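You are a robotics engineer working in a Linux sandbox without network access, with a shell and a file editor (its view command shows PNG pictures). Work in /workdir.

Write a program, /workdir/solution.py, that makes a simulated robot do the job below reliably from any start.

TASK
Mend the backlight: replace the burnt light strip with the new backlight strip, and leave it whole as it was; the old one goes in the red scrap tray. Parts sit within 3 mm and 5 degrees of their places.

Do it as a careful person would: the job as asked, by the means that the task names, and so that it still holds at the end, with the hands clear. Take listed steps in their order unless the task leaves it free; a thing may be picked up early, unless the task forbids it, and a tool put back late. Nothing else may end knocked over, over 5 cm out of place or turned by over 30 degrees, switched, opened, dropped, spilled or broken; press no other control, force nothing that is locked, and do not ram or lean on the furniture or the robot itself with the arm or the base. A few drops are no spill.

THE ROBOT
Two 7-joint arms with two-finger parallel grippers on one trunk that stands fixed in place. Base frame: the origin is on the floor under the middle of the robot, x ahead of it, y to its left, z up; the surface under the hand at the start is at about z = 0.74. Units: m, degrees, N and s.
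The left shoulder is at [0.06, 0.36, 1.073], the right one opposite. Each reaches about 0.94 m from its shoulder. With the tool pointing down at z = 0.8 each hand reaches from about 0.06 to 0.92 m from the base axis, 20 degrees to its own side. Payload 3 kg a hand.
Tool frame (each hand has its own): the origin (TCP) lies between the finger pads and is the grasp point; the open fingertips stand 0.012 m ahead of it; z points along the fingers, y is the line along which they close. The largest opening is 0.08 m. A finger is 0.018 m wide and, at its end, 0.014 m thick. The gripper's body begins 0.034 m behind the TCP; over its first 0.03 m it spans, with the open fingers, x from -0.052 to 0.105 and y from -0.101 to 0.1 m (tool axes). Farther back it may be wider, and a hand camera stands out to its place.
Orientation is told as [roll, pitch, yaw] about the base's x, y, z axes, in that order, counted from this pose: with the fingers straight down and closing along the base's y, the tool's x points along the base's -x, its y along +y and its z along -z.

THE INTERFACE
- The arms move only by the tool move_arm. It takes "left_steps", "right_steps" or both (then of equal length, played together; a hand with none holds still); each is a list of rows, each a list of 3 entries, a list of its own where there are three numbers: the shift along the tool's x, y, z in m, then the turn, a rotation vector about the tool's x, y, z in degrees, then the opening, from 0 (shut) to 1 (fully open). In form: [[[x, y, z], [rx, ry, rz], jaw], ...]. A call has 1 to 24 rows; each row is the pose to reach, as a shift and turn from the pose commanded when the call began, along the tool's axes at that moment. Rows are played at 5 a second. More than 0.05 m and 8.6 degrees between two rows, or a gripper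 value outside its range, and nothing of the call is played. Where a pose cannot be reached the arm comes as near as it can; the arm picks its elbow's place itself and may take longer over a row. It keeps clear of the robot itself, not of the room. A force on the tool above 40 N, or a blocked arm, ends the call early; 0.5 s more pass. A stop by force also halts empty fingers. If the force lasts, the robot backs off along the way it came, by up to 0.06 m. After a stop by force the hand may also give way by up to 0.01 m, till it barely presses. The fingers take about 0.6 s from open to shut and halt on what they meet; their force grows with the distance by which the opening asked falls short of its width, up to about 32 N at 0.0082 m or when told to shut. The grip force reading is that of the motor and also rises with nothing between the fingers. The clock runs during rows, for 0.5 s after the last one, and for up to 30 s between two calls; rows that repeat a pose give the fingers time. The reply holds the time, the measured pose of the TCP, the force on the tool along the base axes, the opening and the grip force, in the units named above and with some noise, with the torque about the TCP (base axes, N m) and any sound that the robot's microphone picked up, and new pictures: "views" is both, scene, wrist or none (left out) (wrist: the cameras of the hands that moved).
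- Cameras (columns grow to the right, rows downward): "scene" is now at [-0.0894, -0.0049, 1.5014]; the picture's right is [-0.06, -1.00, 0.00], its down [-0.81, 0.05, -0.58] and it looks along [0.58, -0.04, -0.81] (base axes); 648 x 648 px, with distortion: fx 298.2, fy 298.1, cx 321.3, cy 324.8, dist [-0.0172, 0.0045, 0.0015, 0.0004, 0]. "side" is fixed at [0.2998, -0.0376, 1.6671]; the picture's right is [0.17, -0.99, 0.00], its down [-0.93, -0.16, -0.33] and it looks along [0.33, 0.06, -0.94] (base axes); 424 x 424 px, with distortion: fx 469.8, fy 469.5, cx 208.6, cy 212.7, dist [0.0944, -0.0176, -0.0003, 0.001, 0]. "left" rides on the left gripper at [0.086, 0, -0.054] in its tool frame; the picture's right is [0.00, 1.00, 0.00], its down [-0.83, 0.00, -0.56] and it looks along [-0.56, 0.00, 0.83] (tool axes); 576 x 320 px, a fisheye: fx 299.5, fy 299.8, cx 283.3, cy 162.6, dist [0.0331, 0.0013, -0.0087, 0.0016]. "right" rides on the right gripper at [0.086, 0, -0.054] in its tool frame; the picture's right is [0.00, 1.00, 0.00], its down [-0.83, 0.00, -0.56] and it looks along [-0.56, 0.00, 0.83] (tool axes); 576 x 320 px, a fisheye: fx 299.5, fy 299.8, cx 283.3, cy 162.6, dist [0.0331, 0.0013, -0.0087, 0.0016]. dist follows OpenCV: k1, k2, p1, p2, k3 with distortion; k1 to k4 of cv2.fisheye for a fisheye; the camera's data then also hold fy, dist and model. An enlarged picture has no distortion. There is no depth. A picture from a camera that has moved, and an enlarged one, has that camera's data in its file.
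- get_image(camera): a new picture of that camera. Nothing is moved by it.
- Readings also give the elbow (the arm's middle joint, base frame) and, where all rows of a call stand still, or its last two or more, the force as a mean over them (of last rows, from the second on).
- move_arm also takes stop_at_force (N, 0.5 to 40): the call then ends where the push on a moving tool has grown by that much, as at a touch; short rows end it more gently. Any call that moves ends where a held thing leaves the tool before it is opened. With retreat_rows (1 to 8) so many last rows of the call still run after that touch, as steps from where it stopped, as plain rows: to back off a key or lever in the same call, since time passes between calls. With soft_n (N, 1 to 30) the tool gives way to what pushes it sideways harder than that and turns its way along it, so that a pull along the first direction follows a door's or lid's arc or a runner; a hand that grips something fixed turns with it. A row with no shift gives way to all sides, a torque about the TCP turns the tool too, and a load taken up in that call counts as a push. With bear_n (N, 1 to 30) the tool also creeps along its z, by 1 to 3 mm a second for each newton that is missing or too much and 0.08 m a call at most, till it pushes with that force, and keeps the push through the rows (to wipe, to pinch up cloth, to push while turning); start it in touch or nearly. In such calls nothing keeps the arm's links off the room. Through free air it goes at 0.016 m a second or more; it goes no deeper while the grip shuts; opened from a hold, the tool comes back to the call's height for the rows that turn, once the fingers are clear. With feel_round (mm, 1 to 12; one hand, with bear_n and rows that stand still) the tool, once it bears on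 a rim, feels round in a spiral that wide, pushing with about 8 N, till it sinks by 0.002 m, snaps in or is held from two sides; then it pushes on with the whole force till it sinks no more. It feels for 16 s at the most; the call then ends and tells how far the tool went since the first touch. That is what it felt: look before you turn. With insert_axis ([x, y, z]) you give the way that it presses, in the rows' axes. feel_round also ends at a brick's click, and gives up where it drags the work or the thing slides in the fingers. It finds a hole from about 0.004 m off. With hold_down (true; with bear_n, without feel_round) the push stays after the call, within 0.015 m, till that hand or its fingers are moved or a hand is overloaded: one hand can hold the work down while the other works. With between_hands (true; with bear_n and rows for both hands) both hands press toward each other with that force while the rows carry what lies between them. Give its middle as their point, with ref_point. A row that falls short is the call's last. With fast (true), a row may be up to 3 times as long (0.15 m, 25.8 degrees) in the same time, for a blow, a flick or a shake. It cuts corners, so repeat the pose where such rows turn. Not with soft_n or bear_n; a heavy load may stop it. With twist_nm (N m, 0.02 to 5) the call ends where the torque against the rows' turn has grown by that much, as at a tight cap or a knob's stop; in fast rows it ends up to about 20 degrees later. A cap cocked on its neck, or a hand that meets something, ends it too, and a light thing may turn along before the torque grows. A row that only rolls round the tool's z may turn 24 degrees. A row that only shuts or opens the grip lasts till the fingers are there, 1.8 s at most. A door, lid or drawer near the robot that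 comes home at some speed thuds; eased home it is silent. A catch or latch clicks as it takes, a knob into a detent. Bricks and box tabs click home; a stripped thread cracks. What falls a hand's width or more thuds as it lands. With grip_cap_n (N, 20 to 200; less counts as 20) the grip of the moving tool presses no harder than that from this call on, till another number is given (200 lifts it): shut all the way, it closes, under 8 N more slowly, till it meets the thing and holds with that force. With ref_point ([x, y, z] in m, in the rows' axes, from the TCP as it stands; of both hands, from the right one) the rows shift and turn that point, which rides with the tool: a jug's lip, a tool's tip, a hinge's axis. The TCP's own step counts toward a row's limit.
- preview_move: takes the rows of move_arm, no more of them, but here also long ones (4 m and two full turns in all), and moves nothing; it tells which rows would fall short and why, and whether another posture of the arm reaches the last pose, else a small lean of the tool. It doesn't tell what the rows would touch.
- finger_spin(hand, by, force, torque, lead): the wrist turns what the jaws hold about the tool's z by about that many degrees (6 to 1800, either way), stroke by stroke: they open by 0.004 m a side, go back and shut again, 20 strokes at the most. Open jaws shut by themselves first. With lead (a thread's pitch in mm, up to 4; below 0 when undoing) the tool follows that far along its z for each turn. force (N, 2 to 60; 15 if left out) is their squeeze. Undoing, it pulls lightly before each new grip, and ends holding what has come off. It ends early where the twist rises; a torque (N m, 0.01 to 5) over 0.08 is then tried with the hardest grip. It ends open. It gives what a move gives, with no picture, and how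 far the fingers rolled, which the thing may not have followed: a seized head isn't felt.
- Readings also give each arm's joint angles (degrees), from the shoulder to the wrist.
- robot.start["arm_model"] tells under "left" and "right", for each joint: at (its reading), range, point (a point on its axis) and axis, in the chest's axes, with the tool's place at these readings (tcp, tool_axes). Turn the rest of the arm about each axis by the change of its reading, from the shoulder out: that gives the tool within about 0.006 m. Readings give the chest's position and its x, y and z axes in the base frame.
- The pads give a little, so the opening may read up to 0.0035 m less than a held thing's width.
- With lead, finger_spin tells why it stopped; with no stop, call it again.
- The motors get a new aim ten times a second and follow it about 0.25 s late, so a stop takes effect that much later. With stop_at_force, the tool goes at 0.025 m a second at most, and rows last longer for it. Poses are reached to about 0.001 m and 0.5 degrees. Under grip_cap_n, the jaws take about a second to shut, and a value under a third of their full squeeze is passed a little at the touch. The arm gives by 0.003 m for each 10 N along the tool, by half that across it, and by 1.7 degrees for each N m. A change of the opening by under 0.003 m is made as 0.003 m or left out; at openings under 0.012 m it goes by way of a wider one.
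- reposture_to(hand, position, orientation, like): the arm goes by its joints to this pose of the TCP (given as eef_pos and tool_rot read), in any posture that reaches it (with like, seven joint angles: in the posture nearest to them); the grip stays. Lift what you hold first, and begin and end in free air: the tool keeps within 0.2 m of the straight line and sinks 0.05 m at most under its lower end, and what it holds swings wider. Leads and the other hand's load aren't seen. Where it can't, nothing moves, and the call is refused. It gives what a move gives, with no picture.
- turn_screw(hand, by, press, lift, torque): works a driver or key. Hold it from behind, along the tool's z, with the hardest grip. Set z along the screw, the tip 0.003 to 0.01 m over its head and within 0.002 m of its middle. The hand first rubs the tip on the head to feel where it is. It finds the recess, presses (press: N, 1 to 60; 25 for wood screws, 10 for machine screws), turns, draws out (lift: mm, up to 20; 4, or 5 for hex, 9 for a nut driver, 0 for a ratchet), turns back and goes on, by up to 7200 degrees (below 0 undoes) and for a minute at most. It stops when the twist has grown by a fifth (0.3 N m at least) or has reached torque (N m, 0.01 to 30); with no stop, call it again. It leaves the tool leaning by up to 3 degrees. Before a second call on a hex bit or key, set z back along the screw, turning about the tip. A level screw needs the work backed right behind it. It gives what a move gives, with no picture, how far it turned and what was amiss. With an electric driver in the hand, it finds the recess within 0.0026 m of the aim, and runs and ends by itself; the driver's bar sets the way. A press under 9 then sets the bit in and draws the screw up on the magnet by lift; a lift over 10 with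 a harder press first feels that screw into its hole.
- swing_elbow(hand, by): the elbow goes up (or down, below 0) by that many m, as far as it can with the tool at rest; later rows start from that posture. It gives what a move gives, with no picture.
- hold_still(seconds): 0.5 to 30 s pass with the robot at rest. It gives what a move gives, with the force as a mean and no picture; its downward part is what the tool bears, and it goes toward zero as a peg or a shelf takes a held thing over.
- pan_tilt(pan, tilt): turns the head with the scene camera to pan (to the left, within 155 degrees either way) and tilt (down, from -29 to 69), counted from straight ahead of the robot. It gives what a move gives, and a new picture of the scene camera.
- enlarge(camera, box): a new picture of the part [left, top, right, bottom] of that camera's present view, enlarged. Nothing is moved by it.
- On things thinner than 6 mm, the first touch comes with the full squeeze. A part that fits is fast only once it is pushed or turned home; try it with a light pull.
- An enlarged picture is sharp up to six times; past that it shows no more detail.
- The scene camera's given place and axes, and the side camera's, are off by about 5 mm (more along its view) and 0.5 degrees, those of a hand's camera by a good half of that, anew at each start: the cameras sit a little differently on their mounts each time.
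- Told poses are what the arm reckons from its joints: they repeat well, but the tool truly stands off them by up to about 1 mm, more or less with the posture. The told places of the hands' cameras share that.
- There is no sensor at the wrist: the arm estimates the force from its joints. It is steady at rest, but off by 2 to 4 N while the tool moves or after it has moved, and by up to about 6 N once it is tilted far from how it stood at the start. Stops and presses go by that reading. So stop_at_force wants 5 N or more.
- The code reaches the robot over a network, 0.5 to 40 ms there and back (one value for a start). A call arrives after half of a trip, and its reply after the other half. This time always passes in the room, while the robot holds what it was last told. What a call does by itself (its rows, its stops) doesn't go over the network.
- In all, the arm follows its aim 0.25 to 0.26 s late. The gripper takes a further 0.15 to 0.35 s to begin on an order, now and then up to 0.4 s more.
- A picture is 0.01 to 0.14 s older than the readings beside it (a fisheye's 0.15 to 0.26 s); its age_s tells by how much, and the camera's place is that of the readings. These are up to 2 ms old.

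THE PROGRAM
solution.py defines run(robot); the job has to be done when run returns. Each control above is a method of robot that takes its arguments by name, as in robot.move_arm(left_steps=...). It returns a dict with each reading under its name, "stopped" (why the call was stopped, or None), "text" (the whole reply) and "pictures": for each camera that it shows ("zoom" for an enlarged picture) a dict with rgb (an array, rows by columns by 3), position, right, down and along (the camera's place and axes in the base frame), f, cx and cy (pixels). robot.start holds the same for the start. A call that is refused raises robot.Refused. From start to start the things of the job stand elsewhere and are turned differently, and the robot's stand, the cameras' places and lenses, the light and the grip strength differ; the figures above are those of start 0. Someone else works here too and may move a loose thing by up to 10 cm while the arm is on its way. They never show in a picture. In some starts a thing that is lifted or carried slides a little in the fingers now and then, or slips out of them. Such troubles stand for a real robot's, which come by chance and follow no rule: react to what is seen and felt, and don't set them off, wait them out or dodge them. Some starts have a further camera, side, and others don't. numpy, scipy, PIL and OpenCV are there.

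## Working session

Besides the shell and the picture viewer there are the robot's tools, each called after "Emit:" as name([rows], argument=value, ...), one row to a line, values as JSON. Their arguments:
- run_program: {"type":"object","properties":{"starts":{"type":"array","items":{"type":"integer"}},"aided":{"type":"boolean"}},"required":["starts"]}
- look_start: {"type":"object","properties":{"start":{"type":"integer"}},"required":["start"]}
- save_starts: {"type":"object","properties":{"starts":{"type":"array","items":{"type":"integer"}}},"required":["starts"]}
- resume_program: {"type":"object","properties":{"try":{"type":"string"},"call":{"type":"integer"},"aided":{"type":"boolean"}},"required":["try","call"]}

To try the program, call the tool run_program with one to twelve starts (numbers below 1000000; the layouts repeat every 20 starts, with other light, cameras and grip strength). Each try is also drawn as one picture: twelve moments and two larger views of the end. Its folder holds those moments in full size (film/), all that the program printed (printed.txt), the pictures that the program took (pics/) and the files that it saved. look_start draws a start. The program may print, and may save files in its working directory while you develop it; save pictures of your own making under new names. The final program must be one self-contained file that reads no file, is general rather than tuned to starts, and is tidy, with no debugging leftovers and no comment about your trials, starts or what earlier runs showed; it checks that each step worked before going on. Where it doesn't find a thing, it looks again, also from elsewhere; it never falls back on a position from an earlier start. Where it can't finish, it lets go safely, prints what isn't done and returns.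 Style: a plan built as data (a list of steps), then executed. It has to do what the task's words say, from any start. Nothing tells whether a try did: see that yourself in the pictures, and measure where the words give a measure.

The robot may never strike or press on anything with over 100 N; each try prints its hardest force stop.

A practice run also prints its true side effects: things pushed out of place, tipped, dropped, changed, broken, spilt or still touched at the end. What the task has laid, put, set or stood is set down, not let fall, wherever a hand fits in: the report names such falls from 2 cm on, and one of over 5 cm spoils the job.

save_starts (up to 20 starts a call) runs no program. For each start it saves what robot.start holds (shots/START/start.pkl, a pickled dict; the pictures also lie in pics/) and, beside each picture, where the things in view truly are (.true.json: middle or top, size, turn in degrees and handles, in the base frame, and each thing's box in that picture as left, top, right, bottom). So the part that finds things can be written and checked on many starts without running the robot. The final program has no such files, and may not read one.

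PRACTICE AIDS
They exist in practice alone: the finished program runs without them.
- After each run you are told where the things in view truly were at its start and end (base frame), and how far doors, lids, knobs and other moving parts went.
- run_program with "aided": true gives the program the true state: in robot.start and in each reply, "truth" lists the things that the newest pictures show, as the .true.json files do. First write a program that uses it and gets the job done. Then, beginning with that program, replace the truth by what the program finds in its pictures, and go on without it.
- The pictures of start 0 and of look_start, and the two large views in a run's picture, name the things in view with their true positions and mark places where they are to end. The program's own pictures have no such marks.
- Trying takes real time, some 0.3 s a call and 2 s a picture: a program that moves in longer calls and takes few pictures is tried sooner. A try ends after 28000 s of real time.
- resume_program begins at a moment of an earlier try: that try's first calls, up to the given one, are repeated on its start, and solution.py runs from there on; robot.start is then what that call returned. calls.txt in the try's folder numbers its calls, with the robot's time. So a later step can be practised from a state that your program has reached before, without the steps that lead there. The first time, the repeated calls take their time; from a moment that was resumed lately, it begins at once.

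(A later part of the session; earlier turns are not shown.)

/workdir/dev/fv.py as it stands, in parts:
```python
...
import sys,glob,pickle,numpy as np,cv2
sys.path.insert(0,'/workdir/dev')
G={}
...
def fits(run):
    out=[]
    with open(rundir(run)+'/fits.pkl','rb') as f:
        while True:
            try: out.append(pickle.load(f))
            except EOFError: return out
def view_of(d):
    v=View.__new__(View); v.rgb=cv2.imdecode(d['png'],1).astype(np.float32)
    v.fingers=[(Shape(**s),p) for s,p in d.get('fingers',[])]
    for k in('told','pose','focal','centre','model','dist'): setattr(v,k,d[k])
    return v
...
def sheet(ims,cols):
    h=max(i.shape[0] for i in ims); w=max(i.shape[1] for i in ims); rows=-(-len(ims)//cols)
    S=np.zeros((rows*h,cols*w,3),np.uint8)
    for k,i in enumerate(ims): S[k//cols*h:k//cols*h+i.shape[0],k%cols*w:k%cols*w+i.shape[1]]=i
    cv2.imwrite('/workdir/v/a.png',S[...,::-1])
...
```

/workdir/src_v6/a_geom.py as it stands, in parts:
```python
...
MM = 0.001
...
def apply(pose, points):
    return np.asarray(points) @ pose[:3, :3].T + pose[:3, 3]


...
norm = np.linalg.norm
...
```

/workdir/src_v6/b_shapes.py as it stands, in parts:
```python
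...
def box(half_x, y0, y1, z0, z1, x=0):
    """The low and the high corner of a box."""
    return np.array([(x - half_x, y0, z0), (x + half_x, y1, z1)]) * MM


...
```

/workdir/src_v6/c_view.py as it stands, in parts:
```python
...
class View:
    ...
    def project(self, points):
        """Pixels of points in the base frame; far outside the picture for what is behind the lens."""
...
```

```bash
cd /workdir && python lg.py 34 4 6 8 | cut -c1-2200
```

```text
##### runs/034_start4
 | surve  | calib r | calib l | find_  | -rrb | -lrb | -nrb <#163 40Nl> | -frb <DROP down 0.43 [-182,-30,44] 0 #210 > <G [([-182,-31,0],0)> <TRUE [-183,-31,-1] h 12 -90.0 tilt 0 > <GR -0.0 -0.00 low -1.3 > | -d <DROP diffuser up 0.39 [0,-1,70] 0 #248 > <G diffuser [([-1,-1,26],0)> <TRUE diffuser [-1,-1,26] h 14 -90.0 tilt 0 > <GR 0.0 -0.00 low -0.9 > | find_  <ROW 0 > | -lsp | -rsp | scrap bs | +ns t0.0 | +rsp t4.4 | +lsp t4.3 | +d t-0.5 | +frb <GRIP INJECT -2.8 > t1.4 <#531 40Nr> | +nrb <is not where it was. #544 > <G [([-161,-189,0],0)> <TRUE [-161,-188,-1] h 12 -90.0 tilt 0 > <GR 0.0 -0.00 low -1.2 > <DROP down 0.58 [-144,-140,44] 0 #571 > <G [([-144,-137,0],1)> <TRUE [-144,-137,-1] h 12 -90.0 tilt 0 > <GR -0.0 -0.00 low -1.6 > <GRIP INJECT -4.4 > t-0.1 <#630 40Nr> | +lrb t1.6 | +rrb <DROP up 0.57 [-105,-390,49] 0 #687 > <G [([-105,-390,0],0)> <TRUE [-105,-389,-1] h 12 0.0 tilt 0 > <GR 0.0 0.00 low -1.4 > t1.6 | finis  END 998.7 
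##### runs/034_start6
 | surve  | calib r | calib l | find_  | -rrb <#75 40Nl> <DROP up 0.61 [0,-151,47] -90 #81 > <G [([-3,-156,41],-90)> <TRUE [-1,-151,32] h 12 -90.0 tilt 0 > | -lrb <DROP up 0.28 [0,151,49] 90 #162 > <G [([0,151,31],90)> <TRUE [0,151,32] h 12 -90.0 tilt 0 > | -nrb | -frb <DROP across 0.32 [-46,-16,58] 0 #282 > <G [([-4,-10,34],0)> <TRUE [-3,-10,28] h 24 -90.0 tilt 2 > <GR 0.0 -0.00 low -6.9 > | -d <DROP diffuser up 0.53 [-1,0,78] 0 #318 > <G diffuser [([-1,-1,26],0)> <TRUE diffuser [-1,-1,26] h 14 -90.0 tilt 0 > <GR 0.0 0.00 low -1.3 > | find_  <ROW 0 > | -lsp | -rsp | scrap bs | +ns <DROP across 0.74 [-3,17,50] 7 #472 > <G [([-7,60,30],25)> <TRUE [-6,60,14] h 40 -65.0 tilt 7 > <GR -0.0 -0.00 low -20.3 > t-0.1 | +rsp t2.1 | +lsp t3.3 | +d <DROP diffuser down 0.60 [-2,-1,58] 0 #606 > <G diffuser [([-2,-1,26],0)> <TRUE diffuser [-1,-1,26] h 14 -90.0 tilt 0 > <GR 0.0 -0.00 low -1.4 > t-0.4 | +frb <GRIP INJECT -5.5 > t0.4 <#696 40Nr> | +nrb <GRIP INJECT 3.8 > t0.6 <#734 40Nr> | +lrb t1.7 | +rrb t1.8 | finis  END 1107.6
##### runs/034_start8
 | surve  | calib r | calib l | find_  | -rrb <DROP across 0.98 [-105,-390,50] 0 #88 > <G [([-105,-388,0],-1)> <TRUE [-104,-387,0] h 12 -2.0 tilt 0 > <GR 0.0 -0.00 low -1.4 > | -lrb | -nrb | -frb <DROP across 0.36 [-64,-17,59] 0 #239 > <G [([-30,-12,35],0)> <TRUE [-29,-12,29] h 24 -90.0 tilt 2 > <GR 0.0 -0.00 low -7.3 > | -d | find_  <ROW 0 > | -lsp | -rsp | scrap bs | +ns <DROP down 0.83 [0,-1,27] 0 #414 > <G [([-1,-2,9],0)> <TRUE [-1,-2,9] h 10 -90.0 tilt 0 > <GR 0.0 -0.00 low 5.0 > <is not between fingers. #430 > <G [([2,-3,9],0)> <TRUE [2,-2,9] h 10 -90.0 tilt 0 > <GR 0.0 0.00 low 5.1 > <is not between fingers. #446 > <STOCK>  <G [([-2,-2,9],0)> <TRUE [-1,-2,9] h 10 -90.0 tilt 0 > <GR 0.0 0.00 low 5.1 > <is not between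 fingers. #497 > <G [([-2,-3,9],0)> <TRUE [-1,-2,9] h 10 -90.0 tilt 0 > <GR 0.0 0.00 low 5.0 > <is not between fingers. #513 > <G [([-2,-3,9],0)> <TRUE [-1,-2,9] h 10 -90.0 tilt 0 > <GR 0.0 0.00 low 5.0 > <is not between fingers. #529 > <G [([-2,-3,9],0)> <TRUE [-1,-2,9] h 10 -90.0 tilt 0 > <GR 0.0 0.00 low 5.0 > <is not between fingers. #546 > <STOCK>  <G [([-1,-3,9],0)> <TRUE [-1,-2,9] h 10 -90.0 tilt 0 > <GR 0.0 0.00 low 5.0 > <is not between fingers. #597 > <GAVE UP put in the > | give_  | +rsp t2.7 | +lsp t3.1 | +d <DROP diffuser across 0.69 [6,-42,79] 0 #681 > <G diffuser [([10,-76,41],0)> <TRUE diffuser [10,-75,41] h 14 -90.0 tilt 0 > <GR 0.0 0.00 low -3.9 > t0.2 | +frb <ends do not show > <is not where it was. #744 > <G [([-182,-29,0],0)> <TRUE [-182,-29,0] h 12 -90.0 tilt 0 > <GR 0.0 0.00 low -1.8 > <GRIP INJECT 3.4 > <DROP across 0.92 [79,-2,50] 0 #792 > <G [([62,-2,29],0)> <TRUE [62,-3,29] h 12 -90.0 tilt 0 > <GR 0.0 -0.00 low 10.3 > <DRAG F=7 to [56,-2,29] > <had to be slid clear first. #808 > <STOCK>  <G [([53,-1,29],0)> <TRUE [54,-2,29] h 12 -90.0 tilt 0 > <GR 0.0 -0.00 low -1.7 > <ends do not show > <is not where it was. #864 > <G [([-182,-30,0],0)> <TRUE [-182,-30,0] h 12 -90.0 tilt 0 > <GR 0.0 0.00 low -1.5 > <GRIP INJECT -3.0 > t1.6 | +nrb <GRIP INJECT -2.9 > t1.6 <#957 40Nr> | +lrb t1.6 | +rrb t1.9 | finis  END 1545.7
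```

```bash
cd /workdir; grep -h "part #" runs/034_start{2,3,7}/log.txt | grep -E "tilt (180|90|8.)" | cut -c1-110 | head -30; grep -c "" runs/034_start2/log.txt; for d in runs/02[0-9]_* runs/03[0-4]_*; do [ -f $d/log.txt ] && awk -v d=$d '/^==/{s=$2" "$3" "$4} /left the tool/&&/#[0-9]+ t=/{p=1; n=$1; next} p&&/TRUE/{print d,s,n,$0; p=0} /^==/{p=0}' $d/log.txt; done | cut -c6-150
```

```text
  part #279 f43 [1.0 3.9 -0.3 | 0.03 -0.03 0.94] s=0.66/102 T(-0,-0,0 yaw -0 tilt 180) w=0.0
  part #283 f44 [-0.7 -1.5 -0.8 | 0.64 0.00 -0.25] s=0.73/70 T(0,1,1 yaw 0 tilt 180) w=24.1
  part #283 f45 [-0.1 -2.1 -0.3 | 0.13 0.00 0.12] s=0.63/70 T(-0,2,0 yaw -0 tilt 180) w=24.1
  part #688 f149 [0.6 -0.2 -0.0 | 0.01 0.00 -0.08] s=0.57/70 T(-0,2,0 yaw -0 tilt 180) w=24.1
  part #753 f175 [0.8 0.0 -0.0 | 0.00 0.00 0.28] s=0.51/70 T(-0,6,0 yaw -1 tilt 180) w=23.8
  part #764 f176 [1.0 2.1 -0.2 | 0.01 -0.03 0.25] s=0.56/102 T(-1,0,0 yaw -1 tilt 180) w=23.8
  part #767 f177 [1.0 -2.4 -0.1 | -0.48 0.00 0.20] s=0.98/86 T(-1,7,0 yaw -0 tilt 180) w=23.8
  part #771 f178 [0.1 4.8 -0.3 | 0.14 0.00 0.28] s=0.73/70 T(-1,2,1 yaw -1 tilt 180) w=23.8
  part #771 f179 [0.1 5.1 -0.3 | 0.11 0.00 0.28] s=0.74/68 T(-1,2,0 yaw -1 tilt 180) w=23.8
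  part #795 f185 [1.2 0.1 -0.1 | 0.00 0.00 -0.36] s=0.61/70 T(0,1,0 yaw 0 tilt 180) w=23.4
  part #820 f193 [0.9 1.9 -0.3 | 0.23 -0.03 -0.48] s=0.67/102 T(-0,0,0 yaw 0 tilt 180) w=0.0
  part #824 f194 [-0.6 -0.5 -0.8 | 0.59 0.00 -0.35] s=0.80/70 T(1,1,1 yaw 0 tilt 180) w=24.1
  part #824 f195 [-0.6 -0.7 -0.8 | 0.59 0.00 -0.36] s=0.74/70 T(1,1,1 yaw 1 tilt 180) w=24.1
  part #849 f201 [0.9 -0.6 -0.1 | 0.02 0.00 -0.04] s=0.76/70 T(0,2,0 yaw -0 tilt 180) w=23.4
  part #877 f210 [0.6 -0.0 -0.1 | 0.01 0.00 0.50] s=0.69/70 T(-0,5,0 yaw -1 tilt 180) w=23.4
  part #888 f211 [1.2 1.7 -0.2 | 0.04 -0.03 0.19] s=0.52/102 T(-1,1,0 yaw -0 tilt 180) w=23.4
  part #891 f212 [0.4 -2.9 -0.1 | -0.51 0.00 -0.01] s=0.81/86 T(0,7,0 yaw -0 tilt 180) w=23.4
  part #895 f213 [0.3 5.2 -0.3 | 0.06 0.00 0.51] s=0.76/70 T(-0,2,1 yaw -1 tilt 180) w=23.4
  part #895 f214 [0.3 5.6 -0.3 | 0.07 0.00 0.50] s=0.78/68 T(-0,2,0 yaw -1 tilt 180) w=23.4
  part #919 f220 [1.2 0.1 -0.0 | 0.00 0.00 0.20] s=0.63/70 T(-1,2,0 yaw -0 tilt 180) w=23.4
  part #947 f229 [0.9 -0.0 -0.1 | 0.00 0.00 0.21] s=0.71/70 T(-1,-1,0 yaw -0 tilt 180) w=23.4
  part #1010 f241 [2.7 -2.2 -0.4 | 0.53 0.00 -4.45] s=0.98/61 T(-0,-1,-11 yaw -31 tilt 86) w=0.0
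  part #1010 f242 [-4.9 -0.2 -0.3 | 0.50 0.00 -3.90] s=0.97/61 T(0,-1,-10 yaw -32 tilt 86) w=0.0
  part #1013 f243 [-0.9 -1.3 -0.6 | -1.07 -0.00 0.91] s=0.97/62 T(-1,1,-10 yaw -32 tilt 86) w=24.1
  part #1013 f244 [-0.3 -0.1 -0.3 | -0.92 -0.01 0.34] s=0.95/62 T(0,-0,-9 yaw -32 tilt 86) w=24.1
  part #1013 f245 [-0.8 0.0 -0.4 | -0.48 -0.01 0.83] s=0.95/62 T(0,-0,-9 yaw -32 tilt 86) w=24.1
  part #1037 f251 [-0.1 0.3 -0.0 | 0.04 0.00 -0.08] s=0.86/58 T(-1,1,-1 yaw -6 tilt 90) w=23.8
  part #1065 f260 [-0.7 0.1 0.0 | 0.02 -0.00 -0.21] s=0.91/58 T(-1,0,-1 yaw -2 tilt 90) w=23.8
  part #1093 f269 [-0.1 -0.1 0.1 | -0.01 0.00 -0.11] s=0.88/58 T(0,-1,-1 yaw -5 tilt 90) w=23.8
  part #1121 f278 [-0.2 -0.3 0.1 | -0.00 0.00 -0.07] s=0.90/58 T(0,-0,-1 yaw -4 tilt 90) w=23.8
523
027_start1 put_in diffuser #558 #573   TRUE diffuser [36, -316, 0] h 14 yaw -90.0 tilt 0 
027_start20 set_aside right rim #93   TRUE right rim bar [-119, -379, 0] h 12 yaw -4.0 tilt 0 
029_start27 put_in right support #392   TRUE right support pin [1, -12, 7] h 17 yaw 179.0 tilt 90 
031_start6 set_aside right rim #83   TRUE right rim bar [-28, -215, -1] h 12 yaw -66.0 tilt 0 
032_start2 set_aside right rim #82   TRUE right rim bar [-28, -215, 0] h 12 yaw -66.0 tilt 0 
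033_start34 set_aside near rim #169   TRUE near rim bar [-144, -142, -1] h 12 yaw -90.0 tilt 0 
034_start1 set_aside left rim #135   TRUE left rim bar [-144, 89, -1] h 12 yaw -180.0 tilt 0 
034_start1 set_aside diffuser #321 #330   TRUE diffuser [-3, -1, 26] h 28 yaw -90.0 tilt 4 
034_start3 set_aside far rim #274   TRUE far rim bar [133, 0, 0] h 12 yaw -86.0 tilt 180 
```

```bash
cd /workdir && grep -h "part #" runs/034_start7/log.txt | grep -E "tilt (180|90|8.)" | cut -c1-100 | sed -n '1,12p'; cat > dev/t46.py <<'E'
import sys; sys.path.insert(0,'/workdir/dev')
from fv import *
ims=[]; C={}
for a in sys.argv[1:]:
    run,k=a.split('#'); 
    if run not in C: C={run:fits(run)}
    d=C[run][int(k)]; v=view_of(d); L=d['group'][0][0]['patch'][2]*MM
    sgn=min((1,-1),key=lambda s:norm(apply(d['result'],(0,s*L,0))-v.eye))
    c=v.project(apply(d['result'],(0,sgn*L,.006))).astype(int); box=(max(c[0]-39,0),max(c[1]-25,0),c[0]+39,c[1]+75); S=4
    im=np.clip(255*(v.rgb/255)**(1/1.8),0,255).astype(np.uint8)
    im=cv2.resize(im[box[1]:box[3],box[0]:box[2]],None,fx=S,fy=S,interpolation=cv2.INTER_CUBIC)
    cv2.putText(im,a,(4,16),0,.5,(255,255,0),1); ims.append(im)
sheet(ims,4)
E
python dev/t46.py 34:2#149 34:2#185 34:2#260 34:2#269 34:7#130 34:7#150 33:33#53 33:33#67
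```

```text
  part #142 f18 [-5.9 -1.5 -0.2 | -0.05 0.01 -3.36] s=0.71/62 T(2,0,-10 yaw 40 tilt 84) w=0.0
  part #145 f19 [2.1 -1.3 -0.3 | -0.44 0.00 0.17] s=0.95/62 T(-0,-1,-10 yaw 40 tilt 84) w=24.0
  part #145 f20 [2.2 -1.1 -0.5 | -0.42 0.00 0.12] s=0.95/62 T(-0,-1,-10 yaw 40 tilt 84) w=24.0
  part #745 f119 [-0.4 -0.4 0.1 | -0.02 -0.00 -0.04] s=0.86/58 T(-0,-0,-0 yaw 15 tilt 90) w=24.0
  part #762 f122 [-3.1 0.5 -0.1 | -0.26 -0.00 0.36] s=0.57/58 T(2,1,-0 yaw -4 tilt 90) w=0.0
  part #765 f123 [-0.4 2.7 -0.0 | 0.20 -0.00 0.74] s=0.72/58 T(-0,0,-0 yaw -4 tilt 90) w=0.0
  part #769 f124 [0.6 0.6 0.2 | -0.37 -0.00 -0.25] s=0.81/58 T(-1,-0,-0 yaw -4 tilt 90) w=24.0
  part #769 f125 [0.6 0.5 0.2 | -0.24 -0.00 -0.25] s=0.81/58 T(-1,-0,-0 yaw -4 tilt 90) w=24.0
  part #793 f131 [1.0 0.1 -0.0 | 0.01 -0.00 0.26] s=0.83/58 T(-1,0,-0 yaw 15 tilt 90) w=23.8
  part #858 f157 [-0.3 -0.6 0.1 | -0.00 0.00 -0.08] s=0.90/58 T(-0,-0,-0 yaw 22 tilt 90) w=23.9
  part #923 f183 [0.4 0.6 -0.0 | -0.00 0.00 -0.00] s=0.91/58 T(-0,-3,-0 yaw 2 tilt 90) w=23.8
  part #988 f209 [-0.3 -0.6 0.1 | -0.01 -0.00 0.04] s=0.91/58 T(-1,-1,-0 yaw -28 tilt 90) w=24.0
```

View /workdir/v/a.png

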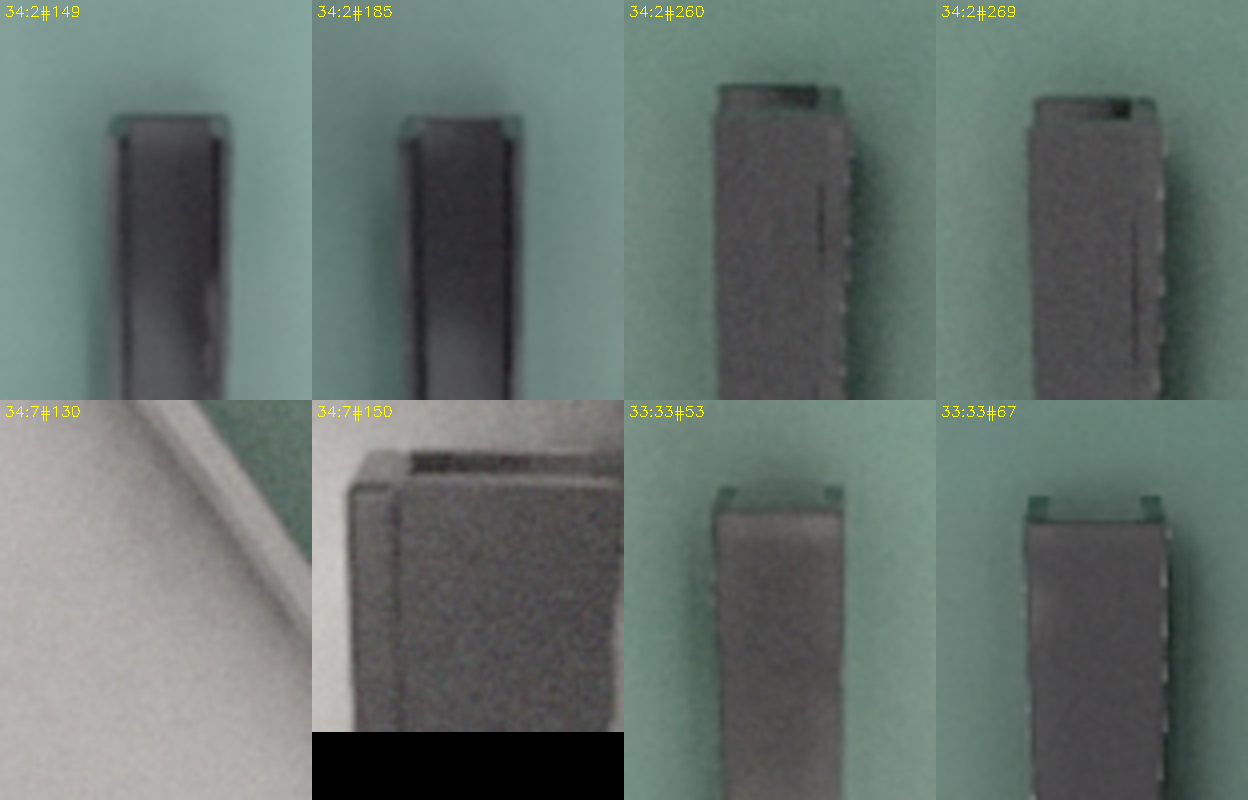

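```bash
cd /workdir && awk '/== put_in diffuser/{p=1} p' runs/034_start2/log.txt | grep -E "pan r|pan l|touch|TROUBLE|hold|==" | cut -c1-120 | sed -n '1,26p;44,66p;88,106p'
```

```text
== put_in diffuser #527 t=726.3
  pan r #533 f87 [-0.5 -0.2 0.8 | -0.03 -0.00 -0.16] s=0.95/116 
  hold #544 f87 [0.0 -0.5 0.3 | 0.00 0.00 0.00] T(0,-1,-14 yaw 0 tilt 3) w=3.2 
  hold #547 f87 [0.0 -0.5 0.3 | 0.00 0.00 0.00] T(-0,-0,-15 yaw 0 tilt 3) w=3.5 
  touch [-0.0 0.3 5.7 | 0.10 -0.30 0.22] F=2
  hold #553 f87 [0.0 -0.5 0.3 | 0.00 0.00 0.00] T(-0,-0,-12 yaw 0 tilt 2) w=3.2 
  hold #556 f87 [0.0 -0.5 0.3 | 0.00 0.00 0.00] T(0,-1,-13 yaw 0 tilt 2) w=3.2 
  touch [-0.0 0.4 5.2 | -0.30 -0.00 0.12] F=1
  hold #562 f87 [0.0 -0.5 0.3 | 0.00 0.00 0.00] T(0,-0,-12 yaw 0 tilt 2) w=3.2 
  hold #565 f87 [0.0 -0.5 0.3 | 0.00 0.00 0.00] T(1,-1,-14 yaw 0 tilt 2) w=3.2 
  touch [-0.5 -0.1 5.5 | -0.10 -0.30 0.12] F=2
  hold #571 f87 [0.0 -0.5 0.3 | 0.00 0.00 0.00] T(-0,-1,-13 yaw -0 tilt 3) w=3.2 
  hold #574 f87 [0.0 -0.5 0.3 | 0.00 0.00 0.00] T(-0,-1,-13 yaw 0 tilt 2) w=3.2 
  touch [-0.1 -0.0 12.4 | -0.20 -0.30 0.12] F=2
  hold #580 f87 [0.0 -0.5 0.3 | 0.00 0.00 0.00] T(0,-1,-17 yaw 0 tilt 3) w=3.2 
  hold #583 f87 [0.0 -0.5 0.3 | 0.00 0.00 0.00] T(1,-1,-17 yaw 0 tilt 3) w=3.2 
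  touch [0.6 -1.0 12.1 | -0.40 -0.10 -0.18] F=2
  hold #589 f87 [0.0 -0.5 0.3 | 0.00 0.00 0.00] T(-0,-1,-17 yaw -0 tilt 3) w=3.2 
  hold #592 f87 [0.0 -0.5 0.3 | 0.00 0.00 0.00] T(-0,-0,-17 yaw 0 tilt 3) w=3.2 
  touch [0.3 0.5 5.7 | 0.10 -0.10 0.22] F=2
  TROUBLE the diffuser does not go into its seat. #595
  hold #600 f87 [0.0 -0.5 0.3 | 0.00 0.00 0.00] T(1,-0,-12 yaw 0 tilt 2) w=3.2 
  hold #603 f87 [0.0 -0.5 0.3 | 0.00 0.00 0.00] T(0,-1,-14 yaw 0 tilt 2) w=3.2 
  pan r #612 f89 [-1.5 -0.0 0.7 | -0.02 0.00 -0.05] s=0.96/114 
  hold #623 f89 [0.0 -0.2 0.2 | 0.00 0.00 0.00] T(0,-0,-3 yaw -0 tilt 1) w=3.5 
  TROUBLE dropped. #625
  hold #718 f162 [-0.4 -3.8 -0.8 | 4.52 -0.00 -0.20] T(1,6,-3 yaw -0 tilt 178) w=11.5 
  pan r #718 f164 [0.1 -0.0 0.3 | 0.00 0.01 0.13] s=0.86/21 T(1,-3,-0 yaw -0 tilt 0)
  touch [1.0 0.3 8.7 | 0.42 -0.11 -0.03] F=1
  hold #725 f165 [-0.4 -3.8 -1.0 | 5.66 -0.00 -0.18] T(0,6,0 yaw 0 tilt 179) w=11.5 
  hold #728 f167 [-0.4 -3.7 -1.1 | 5.67 -0.00 -0.17] T(1,7,-3 yaw 1 tilt 178) w=11.5 
  pan r #728 f169 [-0.2 -0.0 0.2 | 0.00 0.01 0.00] s=0.86/21 T(2,-3,-0 yaw -0 tilt 0)
  touch [0.4 0.9 8.3 | 0.27 -0.11 0.09] F=3
  TROUBLE the far rim bar does not go into its seat. #732
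  hold #737 f170 [-0.4 -3.7 -1.3 | 6.86 -0.00 -0.12] T(0,6,0 yaw 0 tilt 179) w=11.5 
  hold #740 f172 [-0.4 -3.7 -1.4 | 6.99 -0.01 -0.07] T(1,6,-3 yaw -0 tilt 178) w=11.5 
  pan r #749 f174 [0.4 -3.3 0.4 | 0.00 0.00 -0.82] s=1.00/88 
  TROUBLE ends do not show
  TROUBLE the far rim bar is not where it was. #753
  hold #779 f180 [-0.4 0.1 -0.1 | 1.16 -0.01 -0.11] T(1,2,1 yaw 1 tilt 180) w=11.5 ASKEW
  hold #782 f182 [-0.5 0.1 -0.2 | 1.01 -0.01 -0.04] T(0,2,-3 yaw -0 tilt 179) w=11.5 ASKEW
  pan r #791 f184 [0.4 3.4 0.4 | -0.03 -0.03 0.04] s=1.00/88 
  hold #802 f186 [-0.3 -2.7 -0.1 | 1.52 -0.01 0.21] T(1,4,0 yaw 0 tilt 180) w=11.5 
  hold #805 f188 [-0.3 -2.7 -0.3 | 1.25 -0.00 0.16] T(0,4,-2 yaw 0 tilt 179) w=11.5 
  pan r #805 f190 [-2.0 -0.0 0.2 | 0.00 0.01 0.18] s=0.61/23 T(3,-3,-0 yaw 0 tilt 0)
  TROUBLE the pan is not where it was. #805
  hold #810 f191 [-0.4 -2.7 -0.6 | 1.15 -0.00 0.14] T(1,4,-3 yaw 0 tilt 179) w=11.5 
  TROUBLE dropped. #812
  hold #833 f196 [-0.4 0.6 -0.7 | 0.13 -0.01 0.33] T(1,1,-0 yaw 0 tilt 180) w=11.5 ASKEW
== give_up  #947 t=1273.5
== put_in near rim bar #955 t=1283.0
  pan r #958 f230 [-0.1 0.0 0.4 | -0.03 -0.03 0.00] s=0.99/87 
  hold #969 f232 [0.0 4.0 0.1 | -1.02 -0.00 0.08] T(-0,-5,0 yaw 0 tilt 0) w=11.5 
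  hold #972 f234 [0.0 4.0 0.1 | -1.98 -0.00 -0.13] T(-0,-4,-3 yaw 1 tilt 1) w=11.5 
  pan r #972 f236 [-0.2 0.0 -0.3 | -0.01 0.01 0.06] s=0.96/24 T(1,-3,0 yaw 0 tilt 0)
  touch [0.5 -0.0 1.8 | -0.28 -0.10 0.13] F=2
== put_in left rim bar #982 t=1312.0
  pan l #988 f237 [0.8 -5.2 -0.2 | -0.03 0.02 0.09] s=0.98/123 T(-1,0,-0 yaw 0 tilt 0)
  hold #999 f239 [0.4 -0.3 -0.2 | 0.53 0.01 -0.23] T(-0,0,-1 yaw -0 tilt 0) w=11.5 
  TROUBLE dropped. #1001
  hold #1021 f246 [0.4 15.2 -0.5 | -1.26 0.01 -0.25] T(-1,0,-1 yaw 9 tilt 93) w=10.9 ASKEW
  hold #1024 f248 [0.3 15.2 -0.7 | -1.41 0.01 -0.15] T(-0,1,-2 yaw -8 tilt 93) w=10.9 ASKEW
  pan l #1033 f250 [0.2 0.7 -0.1 | -0.03 0.02 0.14] s=0.95/140 T(-1,-0,-1 yaw 0 tilt 0)
  hold #1044 f252 [0.3 0.6 0.2 | -0.21 0.01 0.14] T(-0,0,-1 yaw 18 tilt 90) w=10.9 
  hold #1047 f254 [0.5 0.4 0.2 | -0.97 0.01 0.10] T(-0,-0,-2 yaw -9 tilt 92) w=10.9 
  pan l #1047 f256 [0.0 0.3 0.0 | -0.00 0.00 -0.05] s=0.45/22 T(-1,-1,-1 yaw 0 tilt 0)
  TROUBLE the pan is not where it was. #1047
  hold #1052 f257 [0.3 0.3 -0.0 | -1.07 0.01 -0.03] T(-0,1,-2 yaw -15 tilt 93) w=10.9 
```

```bash
cd /workdir && wc -l src/*.py && cat mkd.sh && cat dev/x_drop.py && cat dev/ed.py
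```

```text
   58 src/a_geom.py
  119 src/b_shapes.py
   56 src/c_view.py
  123 src/d_fit.py
   93 src/e_spot.py
  197 src/f_arm.py
  743 src/g_job.py
 1389 total
#!/bin/bash
cat /workdir/src/*.py /workdir/dev/z_debug.py "$@" > /workdir/solution.py; python -m pyflakes /workdir/solution.py 2>/dev/null; python -c "import sys; sys.path.insert(0,'/workdir'); import solution"

# experiment: let carried parts fall at random moments, go on after failed steps
DROP=dict(p=.45,seed=4,only=('bar','strip','diff'),upto=None)
_take=Job.take_along
def take_along(self,part,at):
    was=part.astray and part.trail is not None and DBG.get('dropped') is part
    _take(self,part,at)
    if 'rng' not in DBG: DBG['rng']=np.random.default_rng([DROP['seed'],int(abs(sum(self.link.robot.start['pictures']['scene']['position']))*1e6)])
    rng=DBG['rng']; DBG['plan']=None
    if DBG.get('dropped') is not part and rng.random()<DROP['p'] and (not DROP['only'] or any(k in part.name for k in DROP['only'])):
        DBG['plan']=[part,rng.choice(['up','across','down'],p=[.3,.4,.3]),rng.uniform(0.15,1)]
Job.take_along=take_along
_bring=Job.bring
def bring(self,part,pose,speed=0.1):
    arm=part.arm; goal=pose@inv(part.in_hand); d=(goal-arm.aim)[:3,3]; pl=DBG.get('plan')
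    phase='across' if norm(d[:2])>0.03 else 'up' if d[2]>0.005 else 'down' if d[2]<-0.004 else None
    if not pl or pl[0] is not part or pl[1]!=phase: return _bring(self,part,pose,speed)
    DBG['plan']=None; DBG['dropped']=part
    way=gap(arm.aim,goal); count=int(np.ceil(max(norm(way[:3])*5/speed,norm(way[3:])/(8*DEG)))); k=int(np.ceil(count*pl[2]))
    arm.origin=arm.aim
    rows=[[(way[:3]*min(i/count,1)).tolist(),(way[3:]*min(i/count,1)/DEG).tolist(),0 if i<k else (part.kind.widths[1]+.006)/.08] for i in range(1,k+3)]
    self.link.call('move_arm',**{arm.side+'_steps':rows[-24:] if len(rows)<=24 else rows[:21]+[r[:2]+[rows[-1][2]] for r in rows[21:24]]})
    self.link.call('move_arm',**{arm.side+'_steps':[[[0,0,0],[0,0,0],0]]*2})
    self.link.lose_aims()
    log('  DROP',part.name,phase,f'{pl[2]:.2f}',np.round((inv(self.bench)@self.place_of(part))[:3,3]*1e3).astype(int).tolist(),round(yaw_of(self.place_of(part))),f"#{DBG['n']}")
    raise Trouble('dropped')
Job.bring=bring
_co=Job.carry_out
def carry_out(self,name,action,*a):
    DBG['dropped']=None
    if not _co(self,name,action,*a):
        log('  GAVE UP',name); DBG['plan']=None
        DBG['gave']=DBG.get('gave',0)+1
        if DBG['gave']>1 or any(k in name for k in ('take off','find the','calib','let go')): return False
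        _co(self,'let go',self.give_up)
    return True
Job.carry_out=carry_out

def print(*a,**k):
    if 'file' in k: return _print(*a,**k)
    log('  TROUBLE',str(a[0]).split(': ',1)[-1],*a[1:],f"#{DBG['n']}")

_plan=Job.plan
Job.plan=lambda self:_plan(self)[:DROP.get('upto',-5)]

_seat=Job.seat_part
def seat_part(self,part):
    if part.kind is LONG and not part.astray:
        e=DBG['rng'].choice([-1,1])*DBG['rng'].uniform(2.5,6); part.in_hand=frame(e*MM)@part.in_hand; log(f'  GRIP INJECT {e:.1f}')
    return _seat(self,part)
Job.seat_part=seat_part
def sub(f,a,b):
    f='/workdir/src/'+f; s=open(f).read(); assert s.count(a)==1,(f,a[:60],s.count(a)); open(f,'w').write(s.replace(a,b))
def between(f,a,b,new):
    """replace from the start of a up to (not including) b"""
    f='/workdir/src/'+f; s=open(f).read(); assert s.count(a)==1,(f,a,s.count(a)); i=s.index(a); j=s.index(b,i+1); open(f,'w').write(s[:i]+new+s[j:])
```

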